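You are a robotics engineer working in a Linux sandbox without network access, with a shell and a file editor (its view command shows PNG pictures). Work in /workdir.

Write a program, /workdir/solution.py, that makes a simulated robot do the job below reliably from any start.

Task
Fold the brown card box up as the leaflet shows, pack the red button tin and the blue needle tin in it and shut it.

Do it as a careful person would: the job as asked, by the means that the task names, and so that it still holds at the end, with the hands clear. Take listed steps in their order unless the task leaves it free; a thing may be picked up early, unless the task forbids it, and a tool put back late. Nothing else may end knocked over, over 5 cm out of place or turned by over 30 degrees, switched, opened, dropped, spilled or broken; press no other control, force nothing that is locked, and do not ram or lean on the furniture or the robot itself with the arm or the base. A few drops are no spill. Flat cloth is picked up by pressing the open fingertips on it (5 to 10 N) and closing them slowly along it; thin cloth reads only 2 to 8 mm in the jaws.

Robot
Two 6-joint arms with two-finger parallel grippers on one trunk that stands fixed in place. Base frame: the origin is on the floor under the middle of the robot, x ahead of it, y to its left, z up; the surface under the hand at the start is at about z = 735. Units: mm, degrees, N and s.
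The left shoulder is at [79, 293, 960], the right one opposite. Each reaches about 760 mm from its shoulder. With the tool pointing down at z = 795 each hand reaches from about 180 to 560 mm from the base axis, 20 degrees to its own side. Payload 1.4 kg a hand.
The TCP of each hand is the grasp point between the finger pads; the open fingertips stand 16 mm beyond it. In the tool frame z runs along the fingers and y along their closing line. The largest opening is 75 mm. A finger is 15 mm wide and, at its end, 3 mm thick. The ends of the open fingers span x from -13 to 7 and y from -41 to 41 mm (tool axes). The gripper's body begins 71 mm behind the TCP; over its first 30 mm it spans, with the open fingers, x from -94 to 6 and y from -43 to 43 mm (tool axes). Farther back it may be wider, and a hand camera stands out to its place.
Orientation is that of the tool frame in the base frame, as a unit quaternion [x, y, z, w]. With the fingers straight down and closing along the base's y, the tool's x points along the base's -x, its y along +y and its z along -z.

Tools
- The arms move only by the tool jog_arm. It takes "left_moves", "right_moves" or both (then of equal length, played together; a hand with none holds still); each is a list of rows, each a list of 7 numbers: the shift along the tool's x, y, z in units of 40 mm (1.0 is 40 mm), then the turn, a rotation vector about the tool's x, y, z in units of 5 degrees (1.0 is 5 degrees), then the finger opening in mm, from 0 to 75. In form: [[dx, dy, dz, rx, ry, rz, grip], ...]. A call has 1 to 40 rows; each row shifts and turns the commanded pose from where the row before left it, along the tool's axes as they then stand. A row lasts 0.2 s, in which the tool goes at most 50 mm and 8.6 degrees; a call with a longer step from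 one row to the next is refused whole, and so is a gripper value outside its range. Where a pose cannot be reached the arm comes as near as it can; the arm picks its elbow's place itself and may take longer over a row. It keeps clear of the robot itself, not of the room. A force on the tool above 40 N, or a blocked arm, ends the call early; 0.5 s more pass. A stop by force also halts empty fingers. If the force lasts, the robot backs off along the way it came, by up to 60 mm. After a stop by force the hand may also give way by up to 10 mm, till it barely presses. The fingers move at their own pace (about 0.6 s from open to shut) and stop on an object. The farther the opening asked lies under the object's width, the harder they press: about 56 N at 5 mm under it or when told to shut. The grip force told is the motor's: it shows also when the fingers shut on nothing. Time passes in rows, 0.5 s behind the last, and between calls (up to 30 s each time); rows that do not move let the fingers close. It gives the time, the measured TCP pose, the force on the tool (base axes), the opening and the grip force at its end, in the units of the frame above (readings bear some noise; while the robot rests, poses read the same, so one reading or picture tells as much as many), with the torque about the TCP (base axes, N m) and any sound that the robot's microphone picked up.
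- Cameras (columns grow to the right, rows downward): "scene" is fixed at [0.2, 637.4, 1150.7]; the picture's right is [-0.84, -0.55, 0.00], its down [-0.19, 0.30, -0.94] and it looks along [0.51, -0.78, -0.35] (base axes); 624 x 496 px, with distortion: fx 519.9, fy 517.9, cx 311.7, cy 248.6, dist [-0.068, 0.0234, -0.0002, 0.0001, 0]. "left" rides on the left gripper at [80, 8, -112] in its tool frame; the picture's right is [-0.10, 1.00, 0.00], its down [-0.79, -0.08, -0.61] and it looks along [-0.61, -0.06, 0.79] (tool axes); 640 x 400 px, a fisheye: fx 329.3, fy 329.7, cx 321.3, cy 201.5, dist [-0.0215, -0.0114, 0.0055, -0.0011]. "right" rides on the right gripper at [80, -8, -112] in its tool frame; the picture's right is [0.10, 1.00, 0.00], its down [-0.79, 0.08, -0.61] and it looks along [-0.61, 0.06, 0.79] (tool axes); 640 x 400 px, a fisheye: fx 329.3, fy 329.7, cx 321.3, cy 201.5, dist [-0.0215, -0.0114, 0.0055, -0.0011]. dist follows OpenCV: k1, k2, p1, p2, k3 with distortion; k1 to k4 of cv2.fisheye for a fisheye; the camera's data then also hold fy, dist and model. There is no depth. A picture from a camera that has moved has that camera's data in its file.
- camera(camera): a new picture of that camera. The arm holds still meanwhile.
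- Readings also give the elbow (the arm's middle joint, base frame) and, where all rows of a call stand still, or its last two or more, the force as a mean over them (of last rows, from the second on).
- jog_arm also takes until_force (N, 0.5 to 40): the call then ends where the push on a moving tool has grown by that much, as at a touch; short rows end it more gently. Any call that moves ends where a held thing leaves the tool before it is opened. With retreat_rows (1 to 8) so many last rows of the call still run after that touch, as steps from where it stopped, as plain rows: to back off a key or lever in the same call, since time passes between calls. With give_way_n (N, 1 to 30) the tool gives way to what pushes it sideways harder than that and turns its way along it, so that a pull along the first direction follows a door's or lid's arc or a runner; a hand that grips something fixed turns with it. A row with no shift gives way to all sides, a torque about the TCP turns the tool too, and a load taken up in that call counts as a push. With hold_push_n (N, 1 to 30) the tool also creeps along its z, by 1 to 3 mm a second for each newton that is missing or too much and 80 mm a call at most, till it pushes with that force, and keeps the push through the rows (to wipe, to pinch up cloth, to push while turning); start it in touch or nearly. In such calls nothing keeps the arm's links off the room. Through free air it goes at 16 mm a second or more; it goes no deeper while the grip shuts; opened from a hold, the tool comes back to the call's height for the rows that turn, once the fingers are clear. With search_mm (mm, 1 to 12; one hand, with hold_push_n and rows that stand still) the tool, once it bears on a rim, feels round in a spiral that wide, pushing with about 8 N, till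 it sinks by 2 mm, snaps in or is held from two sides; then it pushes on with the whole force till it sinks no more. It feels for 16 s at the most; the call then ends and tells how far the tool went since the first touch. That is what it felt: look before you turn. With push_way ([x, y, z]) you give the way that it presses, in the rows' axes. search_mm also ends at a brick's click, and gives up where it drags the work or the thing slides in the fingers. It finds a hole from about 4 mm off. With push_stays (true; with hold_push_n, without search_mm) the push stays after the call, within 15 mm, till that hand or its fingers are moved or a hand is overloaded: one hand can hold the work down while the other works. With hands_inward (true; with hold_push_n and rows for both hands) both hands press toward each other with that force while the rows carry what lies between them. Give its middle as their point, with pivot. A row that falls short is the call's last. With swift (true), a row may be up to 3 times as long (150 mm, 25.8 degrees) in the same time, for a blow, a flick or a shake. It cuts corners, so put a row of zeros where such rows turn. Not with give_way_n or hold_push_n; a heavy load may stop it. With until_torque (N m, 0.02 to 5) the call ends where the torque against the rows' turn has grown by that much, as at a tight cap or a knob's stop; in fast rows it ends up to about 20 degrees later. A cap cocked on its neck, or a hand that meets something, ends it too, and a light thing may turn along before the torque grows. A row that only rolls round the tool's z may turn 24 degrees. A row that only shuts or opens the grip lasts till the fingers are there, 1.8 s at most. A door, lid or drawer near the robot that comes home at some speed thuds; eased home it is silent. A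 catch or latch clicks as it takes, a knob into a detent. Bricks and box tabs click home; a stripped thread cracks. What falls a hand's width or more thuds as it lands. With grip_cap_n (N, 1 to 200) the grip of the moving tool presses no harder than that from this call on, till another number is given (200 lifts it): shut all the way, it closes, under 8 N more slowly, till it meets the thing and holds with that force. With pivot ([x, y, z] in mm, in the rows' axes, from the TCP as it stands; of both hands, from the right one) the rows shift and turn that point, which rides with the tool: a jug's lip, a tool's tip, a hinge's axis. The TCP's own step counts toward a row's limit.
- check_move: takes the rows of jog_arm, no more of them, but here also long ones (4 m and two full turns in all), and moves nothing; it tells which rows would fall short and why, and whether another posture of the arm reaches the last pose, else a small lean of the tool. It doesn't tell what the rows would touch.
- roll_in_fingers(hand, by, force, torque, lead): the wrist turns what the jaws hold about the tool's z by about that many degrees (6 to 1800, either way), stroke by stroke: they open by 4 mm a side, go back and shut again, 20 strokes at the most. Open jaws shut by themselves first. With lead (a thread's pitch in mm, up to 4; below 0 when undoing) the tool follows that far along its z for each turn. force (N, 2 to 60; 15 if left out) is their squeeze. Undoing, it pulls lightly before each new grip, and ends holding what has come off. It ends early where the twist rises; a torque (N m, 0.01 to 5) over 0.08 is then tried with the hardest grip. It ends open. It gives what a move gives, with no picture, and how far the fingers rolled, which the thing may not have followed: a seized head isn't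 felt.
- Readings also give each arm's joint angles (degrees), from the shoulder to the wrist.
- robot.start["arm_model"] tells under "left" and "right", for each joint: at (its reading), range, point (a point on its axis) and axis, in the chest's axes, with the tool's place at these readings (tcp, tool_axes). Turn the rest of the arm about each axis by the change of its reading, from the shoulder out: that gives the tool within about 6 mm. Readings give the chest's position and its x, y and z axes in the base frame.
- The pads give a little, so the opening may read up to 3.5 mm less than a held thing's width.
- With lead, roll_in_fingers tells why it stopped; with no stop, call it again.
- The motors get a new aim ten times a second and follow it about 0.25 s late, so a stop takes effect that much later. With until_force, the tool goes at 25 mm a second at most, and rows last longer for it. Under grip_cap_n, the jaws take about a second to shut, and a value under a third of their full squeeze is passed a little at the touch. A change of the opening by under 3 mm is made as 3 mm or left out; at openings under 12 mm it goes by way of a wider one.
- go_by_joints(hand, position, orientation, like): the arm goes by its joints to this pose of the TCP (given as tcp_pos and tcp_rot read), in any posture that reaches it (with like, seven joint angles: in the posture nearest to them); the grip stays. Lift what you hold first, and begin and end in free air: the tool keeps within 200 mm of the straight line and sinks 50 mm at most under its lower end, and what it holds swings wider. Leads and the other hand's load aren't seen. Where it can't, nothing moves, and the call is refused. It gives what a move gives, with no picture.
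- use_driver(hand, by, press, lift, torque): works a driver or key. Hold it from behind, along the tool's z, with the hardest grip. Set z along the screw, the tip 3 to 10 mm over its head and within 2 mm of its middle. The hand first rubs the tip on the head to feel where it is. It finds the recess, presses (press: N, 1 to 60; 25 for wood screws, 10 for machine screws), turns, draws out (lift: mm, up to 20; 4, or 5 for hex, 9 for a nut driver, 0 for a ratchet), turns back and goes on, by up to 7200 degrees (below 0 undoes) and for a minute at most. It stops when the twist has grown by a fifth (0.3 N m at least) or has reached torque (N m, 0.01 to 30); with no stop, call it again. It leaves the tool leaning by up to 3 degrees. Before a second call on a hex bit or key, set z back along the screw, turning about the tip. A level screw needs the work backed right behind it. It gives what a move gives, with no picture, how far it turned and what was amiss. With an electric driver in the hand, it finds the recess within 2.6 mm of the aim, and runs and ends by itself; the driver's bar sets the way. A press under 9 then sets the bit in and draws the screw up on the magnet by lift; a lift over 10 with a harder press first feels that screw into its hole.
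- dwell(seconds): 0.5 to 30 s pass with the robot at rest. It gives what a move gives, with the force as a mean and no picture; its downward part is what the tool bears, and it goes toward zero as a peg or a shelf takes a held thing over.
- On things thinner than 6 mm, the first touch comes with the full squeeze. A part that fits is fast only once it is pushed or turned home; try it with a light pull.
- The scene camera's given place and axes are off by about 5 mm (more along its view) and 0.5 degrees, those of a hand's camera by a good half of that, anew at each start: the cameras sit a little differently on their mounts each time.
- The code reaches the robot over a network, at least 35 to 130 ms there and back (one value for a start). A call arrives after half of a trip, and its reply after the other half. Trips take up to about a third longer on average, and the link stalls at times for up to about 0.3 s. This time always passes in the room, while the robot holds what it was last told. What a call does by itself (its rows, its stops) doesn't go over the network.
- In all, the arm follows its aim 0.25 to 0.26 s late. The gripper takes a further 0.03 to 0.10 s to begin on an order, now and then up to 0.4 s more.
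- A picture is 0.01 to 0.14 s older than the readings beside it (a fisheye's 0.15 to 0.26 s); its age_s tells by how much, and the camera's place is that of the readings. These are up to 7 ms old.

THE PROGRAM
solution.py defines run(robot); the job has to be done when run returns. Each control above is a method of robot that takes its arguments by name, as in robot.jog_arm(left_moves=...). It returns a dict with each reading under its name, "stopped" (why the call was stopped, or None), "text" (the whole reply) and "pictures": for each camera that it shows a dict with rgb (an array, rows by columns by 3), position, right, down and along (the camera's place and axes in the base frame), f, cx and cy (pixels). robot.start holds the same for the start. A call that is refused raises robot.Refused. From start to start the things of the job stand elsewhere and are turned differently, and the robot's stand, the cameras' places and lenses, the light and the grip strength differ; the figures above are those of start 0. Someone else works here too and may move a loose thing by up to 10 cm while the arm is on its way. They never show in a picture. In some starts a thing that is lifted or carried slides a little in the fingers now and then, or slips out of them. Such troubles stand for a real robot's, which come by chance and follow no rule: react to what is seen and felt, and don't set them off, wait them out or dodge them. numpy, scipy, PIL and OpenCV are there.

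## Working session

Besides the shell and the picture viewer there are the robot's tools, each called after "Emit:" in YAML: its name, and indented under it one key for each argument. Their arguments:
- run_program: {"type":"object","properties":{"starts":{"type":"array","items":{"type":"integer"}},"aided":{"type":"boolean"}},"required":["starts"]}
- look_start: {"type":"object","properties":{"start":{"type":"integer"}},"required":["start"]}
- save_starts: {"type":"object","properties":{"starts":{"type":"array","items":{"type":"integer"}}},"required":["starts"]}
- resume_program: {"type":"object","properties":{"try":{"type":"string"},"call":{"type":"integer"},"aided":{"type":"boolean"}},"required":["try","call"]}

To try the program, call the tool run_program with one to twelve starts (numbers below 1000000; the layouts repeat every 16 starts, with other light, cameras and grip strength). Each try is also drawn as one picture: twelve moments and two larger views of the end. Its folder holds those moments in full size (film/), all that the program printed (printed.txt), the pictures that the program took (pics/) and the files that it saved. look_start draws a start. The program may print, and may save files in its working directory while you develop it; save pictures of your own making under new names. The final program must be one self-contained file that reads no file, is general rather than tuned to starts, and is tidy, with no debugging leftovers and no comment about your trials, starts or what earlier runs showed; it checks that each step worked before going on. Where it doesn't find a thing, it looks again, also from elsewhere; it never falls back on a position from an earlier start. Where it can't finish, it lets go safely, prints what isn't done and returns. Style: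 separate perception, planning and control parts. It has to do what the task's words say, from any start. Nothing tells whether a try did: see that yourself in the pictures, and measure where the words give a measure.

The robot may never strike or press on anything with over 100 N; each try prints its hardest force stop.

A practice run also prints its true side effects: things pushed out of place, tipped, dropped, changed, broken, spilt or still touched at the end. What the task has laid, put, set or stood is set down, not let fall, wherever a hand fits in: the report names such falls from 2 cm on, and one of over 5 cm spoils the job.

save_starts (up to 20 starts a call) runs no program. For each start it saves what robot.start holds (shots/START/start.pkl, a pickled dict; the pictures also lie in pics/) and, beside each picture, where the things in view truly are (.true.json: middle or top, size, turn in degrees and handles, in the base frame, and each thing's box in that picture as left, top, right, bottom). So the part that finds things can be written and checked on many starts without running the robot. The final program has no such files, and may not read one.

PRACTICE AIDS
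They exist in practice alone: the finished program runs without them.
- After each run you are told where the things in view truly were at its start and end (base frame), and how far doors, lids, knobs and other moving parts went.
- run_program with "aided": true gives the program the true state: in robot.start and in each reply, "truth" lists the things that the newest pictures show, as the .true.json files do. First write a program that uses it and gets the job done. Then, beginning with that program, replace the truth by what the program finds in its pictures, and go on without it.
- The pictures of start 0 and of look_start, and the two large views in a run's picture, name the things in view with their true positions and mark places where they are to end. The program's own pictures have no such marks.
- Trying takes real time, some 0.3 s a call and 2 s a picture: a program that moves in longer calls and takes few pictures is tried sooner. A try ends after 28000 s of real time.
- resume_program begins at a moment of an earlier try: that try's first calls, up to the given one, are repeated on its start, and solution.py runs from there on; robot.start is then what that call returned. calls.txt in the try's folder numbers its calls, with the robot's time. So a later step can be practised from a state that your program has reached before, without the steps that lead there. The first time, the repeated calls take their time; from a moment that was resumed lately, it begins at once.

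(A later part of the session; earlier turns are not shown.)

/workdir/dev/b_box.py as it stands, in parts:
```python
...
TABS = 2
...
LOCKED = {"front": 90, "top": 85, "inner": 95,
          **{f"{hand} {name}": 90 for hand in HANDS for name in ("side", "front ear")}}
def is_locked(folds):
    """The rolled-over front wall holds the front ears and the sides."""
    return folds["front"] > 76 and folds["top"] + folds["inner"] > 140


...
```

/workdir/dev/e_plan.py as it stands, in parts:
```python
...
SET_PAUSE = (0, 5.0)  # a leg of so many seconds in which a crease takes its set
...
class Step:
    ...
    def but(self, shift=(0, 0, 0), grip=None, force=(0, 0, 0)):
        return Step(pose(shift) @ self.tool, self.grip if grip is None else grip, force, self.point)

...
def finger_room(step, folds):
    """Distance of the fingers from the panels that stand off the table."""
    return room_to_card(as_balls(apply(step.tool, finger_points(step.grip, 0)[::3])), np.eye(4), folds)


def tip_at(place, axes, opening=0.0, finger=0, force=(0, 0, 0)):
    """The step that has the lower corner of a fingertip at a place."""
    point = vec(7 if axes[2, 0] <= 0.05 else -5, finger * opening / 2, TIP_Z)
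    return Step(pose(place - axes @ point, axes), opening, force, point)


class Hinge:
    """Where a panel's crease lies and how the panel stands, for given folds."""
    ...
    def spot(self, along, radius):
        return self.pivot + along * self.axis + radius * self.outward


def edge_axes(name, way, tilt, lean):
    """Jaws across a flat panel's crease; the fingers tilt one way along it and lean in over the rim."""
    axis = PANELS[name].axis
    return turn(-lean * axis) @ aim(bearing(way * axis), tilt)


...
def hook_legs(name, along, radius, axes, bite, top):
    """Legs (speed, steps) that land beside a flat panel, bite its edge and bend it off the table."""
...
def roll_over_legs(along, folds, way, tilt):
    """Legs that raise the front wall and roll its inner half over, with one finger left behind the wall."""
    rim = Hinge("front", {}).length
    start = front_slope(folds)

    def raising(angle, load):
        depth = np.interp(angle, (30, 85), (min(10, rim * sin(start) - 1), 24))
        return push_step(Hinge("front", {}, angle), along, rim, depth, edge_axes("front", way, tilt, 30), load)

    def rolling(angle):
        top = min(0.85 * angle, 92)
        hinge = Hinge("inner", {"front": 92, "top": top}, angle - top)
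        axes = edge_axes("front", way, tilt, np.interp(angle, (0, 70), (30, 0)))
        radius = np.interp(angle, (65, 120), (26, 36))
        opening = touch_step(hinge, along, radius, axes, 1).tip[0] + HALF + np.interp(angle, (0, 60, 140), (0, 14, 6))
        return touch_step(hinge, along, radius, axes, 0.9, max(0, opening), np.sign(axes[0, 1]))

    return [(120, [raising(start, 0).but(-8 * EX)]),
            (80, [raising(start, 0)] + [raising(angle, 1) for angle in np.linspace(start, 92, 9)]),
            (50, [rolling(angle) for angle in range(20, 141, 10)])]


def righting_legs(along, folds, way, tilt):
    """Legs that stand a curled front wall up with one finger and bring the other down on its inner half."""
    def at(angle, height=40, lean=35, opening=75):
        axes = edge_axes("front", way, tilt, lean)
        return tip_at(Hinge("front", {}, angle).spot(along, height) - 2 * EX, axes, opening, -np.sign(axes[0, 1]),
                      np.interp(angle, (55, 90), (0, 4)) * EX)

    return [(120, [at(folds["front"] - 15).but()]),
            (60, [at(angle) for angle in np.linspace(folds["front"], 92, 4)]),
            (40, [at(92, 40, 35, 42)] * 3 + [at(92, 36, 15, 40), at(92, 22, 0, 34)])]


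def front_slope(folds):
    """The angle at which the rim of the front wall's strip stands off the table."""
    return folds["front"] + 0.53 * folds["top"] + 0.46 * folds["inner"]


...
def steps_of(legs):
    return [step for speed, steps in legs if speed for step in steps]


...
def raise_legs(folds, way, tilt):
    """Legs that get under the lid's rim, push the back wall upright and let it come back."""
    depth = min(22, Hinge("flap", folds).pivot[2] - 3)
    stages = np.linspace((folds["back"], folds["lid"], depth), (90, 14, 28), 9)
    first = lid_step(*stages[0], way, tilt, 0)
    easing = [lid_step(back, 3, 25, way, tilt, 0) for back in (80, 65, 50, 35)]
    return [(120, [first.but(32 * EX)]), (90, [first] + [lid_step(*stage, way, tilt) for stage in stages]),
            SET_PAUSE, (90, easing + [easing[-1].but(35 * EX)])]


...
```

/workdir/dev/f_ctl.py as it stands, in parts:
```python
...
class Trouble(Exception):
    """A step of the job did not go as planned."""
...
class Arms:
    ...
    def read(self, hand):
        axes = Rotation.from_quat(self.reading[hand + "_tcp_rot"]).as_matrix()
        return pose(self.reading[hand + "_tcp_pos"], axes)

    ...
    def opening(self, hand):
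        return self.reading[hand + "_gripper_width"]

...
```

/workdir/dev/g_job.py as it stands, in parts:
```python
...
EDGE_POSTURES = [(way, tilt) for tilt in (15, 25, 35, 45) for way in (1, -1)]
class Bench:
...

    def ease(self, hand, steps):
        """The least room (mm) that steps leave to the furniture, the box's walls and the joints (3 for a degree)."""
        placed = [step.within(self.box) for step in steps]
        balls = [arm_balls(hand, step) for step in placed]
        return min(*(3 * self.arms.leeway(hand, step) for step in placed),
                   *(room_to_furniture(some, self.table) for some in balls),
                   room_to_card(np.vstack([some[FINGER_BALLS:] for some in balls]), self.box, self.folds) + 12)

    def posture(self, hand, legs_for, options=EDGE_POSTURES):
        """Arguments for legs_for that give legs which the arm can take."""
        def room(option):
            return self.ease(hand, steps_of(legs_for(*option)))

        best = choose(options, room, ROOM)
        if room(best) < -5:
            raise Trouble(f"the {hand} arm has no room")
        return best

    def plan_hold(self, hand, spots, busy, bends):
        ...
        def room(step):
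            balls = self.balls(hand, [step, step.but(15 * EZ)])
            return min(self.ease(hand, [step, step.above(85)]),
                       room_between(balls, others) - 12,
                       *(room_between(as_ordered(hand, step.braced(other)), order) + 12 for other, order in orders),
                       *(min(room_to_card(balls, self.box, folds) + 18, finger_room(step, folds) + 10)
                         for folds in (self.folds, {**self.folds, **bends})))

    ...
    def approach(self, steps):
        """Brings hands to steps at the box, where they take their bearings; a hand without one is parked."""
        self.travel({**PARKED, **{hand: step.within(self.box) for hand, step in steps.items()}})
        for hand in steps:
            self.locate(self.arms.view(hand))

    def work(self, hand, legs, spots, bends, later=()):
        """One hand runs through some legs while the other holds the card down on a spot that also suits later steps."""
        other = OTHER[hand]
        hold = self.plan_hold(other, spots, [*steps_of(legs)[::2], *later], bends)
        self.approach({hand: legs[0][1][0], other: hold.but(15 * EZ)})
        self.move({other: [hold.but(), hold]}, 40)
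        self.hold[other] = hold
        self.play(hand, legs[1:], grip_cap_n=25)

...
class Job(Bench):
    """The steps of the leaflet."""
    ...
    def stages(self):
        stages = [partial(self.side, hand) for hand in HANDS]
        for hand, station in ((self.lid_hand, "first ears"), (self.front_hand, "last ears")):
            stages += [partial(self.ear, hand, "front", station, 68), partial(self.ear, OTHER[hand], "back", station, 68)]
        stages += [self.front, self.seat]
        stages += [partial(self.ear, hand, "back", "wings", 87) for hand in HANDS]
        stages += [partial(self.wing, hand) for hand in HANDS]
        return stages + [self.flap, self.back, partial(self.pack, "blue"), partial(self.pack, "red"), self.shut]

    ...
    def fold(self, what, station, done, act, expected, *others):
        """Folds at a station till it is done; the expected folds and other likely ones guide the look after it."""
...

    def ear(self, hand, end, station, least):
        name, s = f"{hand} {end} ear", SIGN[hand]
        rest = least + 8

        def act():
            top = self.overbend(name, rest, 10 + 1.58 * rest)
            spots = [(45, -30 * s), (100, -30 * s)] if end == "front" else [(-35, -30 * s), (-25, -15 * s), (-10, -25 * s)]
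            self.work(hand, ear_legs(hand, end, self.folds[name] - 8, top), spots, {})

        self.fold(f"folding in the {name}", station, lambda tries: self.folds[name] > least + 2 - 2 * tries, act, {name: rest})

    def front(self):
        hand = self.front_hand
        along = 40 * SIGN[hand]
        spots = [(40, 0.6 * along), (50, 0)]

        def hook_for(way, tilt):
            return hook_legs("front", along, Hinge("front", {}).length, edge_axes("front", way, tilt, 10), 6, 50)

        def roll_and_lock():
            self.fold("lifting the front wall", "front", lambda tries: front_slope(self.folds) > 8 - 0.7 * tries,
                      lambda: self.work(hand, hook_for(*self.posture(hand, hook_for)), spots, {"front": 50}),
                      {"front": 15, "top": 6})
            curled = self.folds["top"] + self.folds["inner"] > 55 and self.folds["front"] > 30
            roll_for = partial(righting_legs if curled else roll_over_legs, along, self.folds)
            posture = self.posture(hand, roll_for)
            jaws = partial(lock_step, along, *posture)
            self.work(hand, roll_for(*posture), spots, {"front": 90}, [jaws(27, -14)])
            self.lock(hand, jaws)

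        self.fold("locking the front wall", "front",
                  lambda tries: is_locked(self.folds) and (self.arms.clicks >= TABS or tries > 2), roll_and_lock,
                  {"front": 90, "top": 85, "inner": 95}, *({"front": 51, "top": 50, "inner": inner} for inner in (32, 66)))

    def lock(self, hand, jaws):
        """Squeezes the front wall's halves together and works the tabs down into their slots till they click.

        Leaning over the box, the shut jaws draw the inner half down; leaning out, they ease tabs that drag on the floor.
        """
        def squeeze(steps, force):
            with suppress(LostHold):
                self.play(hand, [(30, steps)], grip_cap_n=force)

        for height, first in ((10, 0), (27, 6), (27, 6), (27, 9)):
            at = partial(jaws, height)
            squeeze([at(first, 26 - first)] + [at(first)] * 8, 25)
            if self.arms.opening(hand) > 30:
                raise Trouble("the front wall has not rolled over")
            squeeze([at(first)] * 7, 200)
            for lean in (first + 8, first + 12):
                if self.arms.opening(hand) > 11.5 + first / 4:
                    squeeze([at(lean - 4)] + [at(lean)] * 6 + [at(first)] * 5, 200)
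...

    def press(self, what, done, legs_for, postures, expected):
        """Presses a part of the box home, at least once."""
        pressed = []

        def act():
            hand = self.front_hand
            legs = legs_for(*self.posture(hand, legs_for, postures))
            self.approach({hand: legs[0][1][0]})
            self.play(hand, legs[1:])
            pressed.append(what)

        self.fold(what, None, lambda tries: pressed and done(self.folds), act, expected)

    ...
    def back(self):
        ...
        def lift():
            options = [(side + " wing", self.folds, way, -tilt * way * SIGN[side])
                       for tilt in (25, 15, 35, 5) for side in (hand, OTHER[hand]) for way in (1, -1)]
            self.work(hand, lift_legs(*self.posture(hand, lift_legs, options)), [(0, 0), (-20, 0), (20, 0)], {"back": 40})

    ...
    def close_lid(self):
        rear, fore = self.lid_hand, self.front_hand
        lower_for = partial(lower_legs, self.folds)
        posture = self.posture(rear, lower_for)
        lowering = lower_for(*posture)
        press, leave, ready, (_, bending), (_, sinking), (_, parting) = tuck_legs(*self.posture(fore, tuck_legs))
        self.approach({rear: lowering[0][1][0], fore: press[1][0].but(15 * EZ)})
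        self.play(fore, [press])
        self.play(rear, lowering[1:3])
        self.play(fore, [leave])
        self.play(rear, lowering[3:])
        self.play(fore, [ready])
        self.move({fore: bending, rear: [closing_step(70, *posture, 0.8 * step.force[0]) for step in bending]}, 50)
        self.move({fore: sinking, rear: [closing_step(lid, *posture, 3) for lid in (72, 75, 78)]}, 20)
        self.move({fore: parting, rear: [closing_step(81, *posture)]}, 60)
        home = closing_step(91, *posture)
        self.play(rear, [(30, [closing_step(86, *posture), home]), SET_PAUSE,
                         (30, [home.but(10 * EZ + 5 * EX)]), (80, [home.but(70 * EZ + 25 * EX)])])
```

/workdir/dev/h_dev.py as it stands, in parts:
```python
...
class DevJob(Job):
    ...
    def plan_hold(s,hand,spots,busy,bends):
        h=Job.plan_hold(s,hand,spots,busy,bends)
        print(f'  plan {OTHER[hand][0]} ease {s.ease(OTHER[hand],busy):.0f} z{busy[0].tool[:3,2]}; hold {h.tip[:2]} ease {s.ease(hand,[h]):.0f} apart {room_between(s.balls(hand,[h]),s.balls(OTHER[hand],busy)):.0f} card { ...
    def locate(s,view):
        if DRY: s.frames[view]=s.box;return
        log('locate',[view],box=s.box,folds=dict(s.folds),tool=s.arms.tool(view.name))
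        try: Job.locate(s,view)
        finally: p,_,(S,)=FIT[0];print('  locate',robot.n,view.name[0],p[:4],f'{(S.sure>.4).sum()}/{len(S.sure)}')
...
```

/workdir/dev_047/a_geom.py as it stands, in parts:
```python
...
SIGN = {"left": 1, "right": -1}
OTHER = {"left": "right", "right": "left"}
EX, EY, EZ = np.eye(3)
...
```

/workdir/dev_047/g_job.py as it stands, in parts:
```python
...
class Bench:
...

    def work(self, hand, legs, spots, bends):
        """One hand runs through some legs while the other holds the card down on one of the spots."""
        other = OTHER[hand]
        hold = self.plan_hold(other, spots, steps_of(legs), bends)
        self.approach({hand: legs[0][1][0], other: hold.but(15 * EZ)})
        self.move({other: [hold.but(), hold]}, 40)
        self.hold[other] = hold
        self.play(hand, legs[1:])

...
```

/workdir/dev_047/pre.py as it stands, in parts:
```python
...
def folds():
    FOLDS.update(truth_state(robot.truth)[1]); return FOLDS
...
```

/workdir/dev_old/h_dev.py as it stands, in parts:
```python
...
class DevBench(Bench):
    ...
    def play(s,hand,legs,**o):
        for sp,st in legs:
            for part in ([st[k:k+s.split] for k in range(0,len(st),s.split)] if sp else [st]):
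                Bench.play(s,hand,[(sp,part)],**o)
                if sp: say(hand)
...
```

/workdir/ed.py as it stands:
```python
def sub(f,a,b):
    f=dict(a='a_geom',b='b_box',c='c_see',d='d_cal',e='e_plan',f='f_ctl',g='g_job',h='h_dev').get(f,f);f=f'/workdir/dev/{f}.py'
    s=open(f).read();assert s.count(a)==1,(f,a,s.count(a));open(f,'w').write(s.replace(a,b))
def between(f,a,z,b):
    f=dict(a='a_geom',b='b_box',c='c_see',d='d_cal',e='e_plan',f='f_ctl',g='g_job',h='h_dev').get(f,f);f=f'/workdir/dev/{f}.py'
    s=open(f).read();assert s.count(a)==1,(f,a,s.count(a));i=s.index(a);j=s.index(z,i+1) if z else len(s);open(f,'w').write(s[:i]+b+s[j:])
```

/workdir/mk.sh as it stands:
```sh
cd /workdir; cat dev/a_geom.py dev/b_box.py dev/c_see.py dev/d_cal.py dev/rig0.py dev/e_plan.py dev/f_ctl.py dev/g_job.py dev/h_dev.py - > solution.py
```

```bash
cd /workdir
python3 - <<'E'
exec(open('/workdir/ed.py').read())
# ears
sub('g','''partial(self.ear, hand, "front", station, 68), partial(self.ear, OTHER[hand], "back", station, 68)]''',
'''partial(self.ear, hand, "front", station, 86, 72),
                       partial(self.ear, OTHER[hand], "back", station, 76, 68)]''')
sub('g','"back", "wings", 87)','"back", "wings", 95, 89)')
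sub('g','''    def ear(self, hand, end, station, least):
        name, s = f"{hand} {end} ear", SIGN[hand]
        rest = least + 8
''','''    def ear(self, hand, end, station, rest, least):
        name, s = f"{hand} {end} ear", SIGN[hand]
''')
sub('g','> least + 2 - 2 * tries','> least - 2 * tries')
# hold
sub('g','''    def work(self, hand, legs, spots, bends, later=()):
        """One hand runs through some legs while the other holds the card down on a spot that also suits later steps."""
        other = OTHER[hand]
        hold = self.plan_hold(other, spots, [*steps_of(legs)[::2], *later], bends)''','''    def work(self, hand, legs, spots, bends):
        """One hand runs through some legs while the other holds the card down on one of the spots."""
        other = OTHER[hand]
        hold = self.plan_hold(other, spots, steps_of(legs)[::2], bends)''')
sub('g','finger_room(step, folds) + 10)','2 * finger_room(step, folds))')
between('g','    def front(self):','    def press(self, what','''    def front(self):
        hand = self.front_hand
        along = 40 * SIGN[hand]
        spots = [(44, 0), (38, 0), (44, 0.3 * along)]

        def curl():
            return self.folds["top"] + self.folds["inner"]

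        def is_lifted(tries):
            return self.folds["front"] > 30 if curl() > 18 else front_slope(self.folds) > 8 - 0.7 * tries

        def hook_for(way, tilt):
            return hook_legs("front", along, Hinge("front", {}).length, edge_axes("front", way, tilt, 10), 6, 50)

        def lift():
            legs_for = partial(heave_legs, along) if curl() > 18 else hook_for
            self.work(hand, legs_for(*self.posture(hand, legs_for)), spots, {"front": 50})

        def roll_and_lock():
            self.fold("lifting the front wall", "front", is_lifted, lift, {"front": 52 if curl() > 18 else 15})
            roll_for = partial(righting_legs if curl() > 70 else roll_over_legs, along, self.folds)
            posture = self.posture(hand, roll_for)
            self.work(hand, roll_for(*posture), spots, {"front": 90})
            self.lock(hand, partial(lock_step, along, *posture))

        self.fold("locking the front wall", "front",
                  lambda tries: is_locked(self.folds) and (self.arms.clicks >= TABS or tries > 2), roll_and_lock,
                  {"front": 90, "top": 85, "inner": 95}, *({"front": 51, "top": 50, "inner": inner} for inner in (32, 66)))

    def lock(self, hand, jaws):
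        """Squeezes the front wall's halves together and works the tabs down into their slots till they click.

        Leaning over the box, the shut jaws draw the inner half down; leaning out, they ease tabs that drag on the floor.
        """
        def squeeze(steps, force):
            with suppress(LostHold):
                self.play(hand, [(30, steps)], grip_cap_n=force)

        for height, first in ((10, 0), (27, 6), (27, 9), (27, 9), (27, 12)):
            at = partial(jaws, height)
            squeeze([at(first, 26 - first)] + [at(first)] * 8, 25)
            if not 5.5 < self.arms.opening(hand) < 30:
                raise Trouble("the front wall has not rolled over")
            squeeze([at(first)] * 7, 200)
            for lean in (first + 8, first + 12):
                if self.arms.opening(hand) > 11.5 + first / 4:
                    squeeze([at(lean - 4)] + [at(lean)] * 6 + [at(lean - 4)] + [at(first)] * 5, 200)
            for lean in (0, -6, -10, -14):
                squeeze([at(lean + 2)] + [at(lean)] * 5, 200)
                if self.arms.clicks >= TABS:
                    break
            squeeze([at(lean).but(grip=22)] * 4, 25)
            squeeze([at(lean * share, 26).but(-5 * EX) for share in (0.7, 0.35, 0, 0, 0)], 25)
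            if self.arms.clicks >= TABS:
                break
        self.play(hand, [(80, [jaws(70, 0, 30).but(-5 * EX)])])

''')
sub('e','def righting_legs','''def heave_legs(along, way, tilt):
    """Legs that bend the front wall up by its outer crease, for when the strip beyond that has curled."""
    def at(angle, load):
        hinge = Hinge("front", {}, angle)
        force = load * (4.5 * hinge.inward - np.interp(angle, (20, 70), (8, 0)) * hinge.outward)
        return tip_at(hinge.spot(along, 42) - 2 * hinge.inward, edge_axes("front", way, tilt, 35), force=force)

    return [(120, [at(4, 0).but(4 * EZ - 75 * EX)]),
            (60, [at(4, 0)] + [at(angle, 1) for angle in np.linspace(4, 92, 11)]),
            SET_PAUSE,
            (60, [at(angle, 0) for angle in (80, 60, 40)] + [at(40, 0).but(-35 * EX)])]


def righting_legs''')
sub('e','raising(start, 0).but(-8 * EX)','raising(start, 0).but(-15 * EX)')
sub('e','first.but(32 * EX)','first.but(55 * EX)')
sub('e','easing[-1].but(35 * EX)','easing[-1].but(40 * EX)')
# lid
sub('g','''    def ease(self, hand, steps):
        """The least room (mm) that steps leave to the furniture, the box's walls and the joints (3 for a degree)."""''','''    def ease(self, hand, steps, folds=None):
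        """The least room (mm) that steps leave to the furniture, the box's walls and the joints (3 for a degree)."""''')
sub('g','for some in balls]), self.box, self.folds) + 12)','for some in balls]), self.box, folds or self.folds) + 12)')
sub('g','def posture(self, hand, legs_for, options=EDGE_POSTURES):','def posture(self, hand, legs_for, options=EDGE_POSTURES, folds=None):')
sub('g','return self.ease(hand, steps_of(legs_for(*option)))\n\n        best','return self.ease(hand, steps_of(legs_for(*option)), folds)\n\n        best')
sub('g','posture = self.posture(rear, lower_for)','posture = self.posture(rear, lower_for, folds=LOCKED)')
sub('g','self.posture(fore, tuck_legs))','self.posture(fore, tuck_legs, folds=LOCKED))')
sub('g','''        self.play(fore, [press])
''','''        self.frames[rear][2, 3] = self.box[2, 3]  # the back of the lid tells that hand little about heights
        self.play(fore, [press])
''')
sub('g','[(0, 0), (-20, 0), (20, 0)], {"back": 40})','[(0, 0), (-20, 0), (20, 0), (35, 0)], {"back": 40})')
s=open('/workdir/dev/h_dev.py').read()
s=s.replace("    def locate(s,view):","""    def approach(s,steps):
        if DRY: print('  descent',STAGE,{h:round(min(finger_room(t.but(z*EZ),s.folds) for z in range(0,200,4)),0) for h,t in steps.items()})
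        Job.approach(s,steps)
    def locate(s,view):""")
open('/workdir/dev/h_dev.py','w').write(s)
E
sh mk.sh </dev/null && python3 dev/dry.py 13 2>&1 | grep 'descent\|plan\|rror\|DONE\|: ' | tr -s ' ' | sed "s/np.float64//g; s/z\[[^]]*\]//" | cut -c1-120
```

```text
 plan l ease 67 ; hold [ 0. -25.] ease 57 apart 35 card 53 fing 53 z[ 0.4 0.2 -0.9]
 descent 0 {'left': inf, 'right': inf}
 plan r ease 67 ; hold [ 0. 25.] ease 16 apart 28 card 4 fing 7 z[ 0.7 0. -0.7]
 descent 1 {'right': (123.0), 'left': (16.0)}
 descent 2 {'left': (28.0)}
 plan r ease 29 ; hold [45. 30.] ease 38 apart 37 card 19 fing 17 z[ 0.1 -0.4 -0.9]
 descent 2 {'right': (23.0), 'left': (24.0)}
 plan l ease 31 ; hold [-10. -25.] ease 20 apart 39 card 8 fing 11 z[ 0.6 -0.1 -0.8]
 descent 3 {'left': (25.0), 'right': (16.0)}
 descent 4 {'left': (28.0)}
 plan l ease 29 ; hold [ 45. -30.] ease 38 apart 37 card 19 fing 17 z[ 0.1 0.4 -0.9]
 descent 4 {'left': (23.0), 'right': (24.0)}
 plan r ease 31 ; hold [-10. 25.] ease 21 apart 32 card 9 fing 18 z[ 0.3 -0.5 -0.8]
 descent 5 {'right': (25.0), 'left': (22.0)}
 descent 6 {'left': (28.0)}
 plan l ease 71 ; hold [44. 0.] ease 40 apart 42 card 19 fing 16 z[-0.1 0.4 -0.9]
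 descent 6 {'left': (28.0), 'right': (24.0)}
 plan l ease 55 ; hold [38. 0.] ease 20 apart 35 card 5 fing 10 z[-0.5 0.5 -0.7]
 descent 6 {'left': (114.0), 'right': (14.0)}
locking the front wall: the front wall has not rolled over
Trouble: the front wall has not rolled over
AttributeError: 'Fake' object has no attribute 'go_by_joints'
```

```bash
cd /workdir && wc -l dev/*.py && cat mk.sh fin.sh o.sh
```

```text
   163 dev/a_geom.py
     1 dev/all.py
   139 dev/b_box.py
    32 dev/base0.py
   305 dev/c_see.py
    28 dev/clear.py
   187 dev/d_cal.py
    29 dev/dbg.py
    32 dev/dry.py
   478 dev/e_plan.py
    75 dev/exp.py
   159 dev/f_ctl.py
     4 dev/fake.py
    17 dev/fitv.py
   539 dev/g_job.py
   101 dev/h_dev.py
    13 dev/mont.py
    15 dev/off.py
    10 dev/ov.py
    56 dev/pre.py
    34 dev/rect0.py
    18 dev/rig0.py
    21 dev/t1.py
    19 dev/t10.py
    17 dev/t11.py
    15 dev/t12.py
    16 dev/t13.py
    10 dev/t14.py
    14 dev/t15.py
     9 dev/t16.py
    18 dev/t2.py
    22 dev/t3.py
    24 dev/t4.py
    12 dev/t5.py
    19 dev/t6.py
    14 dev/t7.py
    11 dev/t8.py
    16 dev/t9.py
    10 dev/t_kin.py
    24 dev/z_run.py
  2726 total
cd /workdir; cat dev/a_geom.py dev/b_box.py dev/c_see.py dev/d_cal.py dev/rig0.py dev/e_plan.py dev/f_ctl.py dev/g_job.py dev/h_dev.py - > solution.py
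cd /workdir; cat dev/a_geom.py dev/b_box.py dev/c_see.py dev/d_cal.py dev/e_plan.py dev/f_ctl.py dev/g_job.py dev/z_run.py > solution.py
# o.sh run_start [from to]: summary, or detail between calls
f=/workdir/runs/$1/out.txt
if [ -z "$2" ]; then grep -v '^    \|^  locate\|^  plan\|^  tin\|^stations\|^  File\|^Traceback\|^TINS' $f | tr -s " " | sed "s,top=85[^ ]* inner=95[^ ]* *,," | cut -c1-140
else awk -v a=$2 -v b=$3 '{n=($1~/^[0-9]+$/)?$1:(($2~/^[0-9]+$/)?$2:n)} n+0>=a&&n+0<=b' $f | grep -v " tin " | tr -s " " | sed "s,top=85[^ ]* inner=95[^ ]* *,," | cut -c1-170; fi
```

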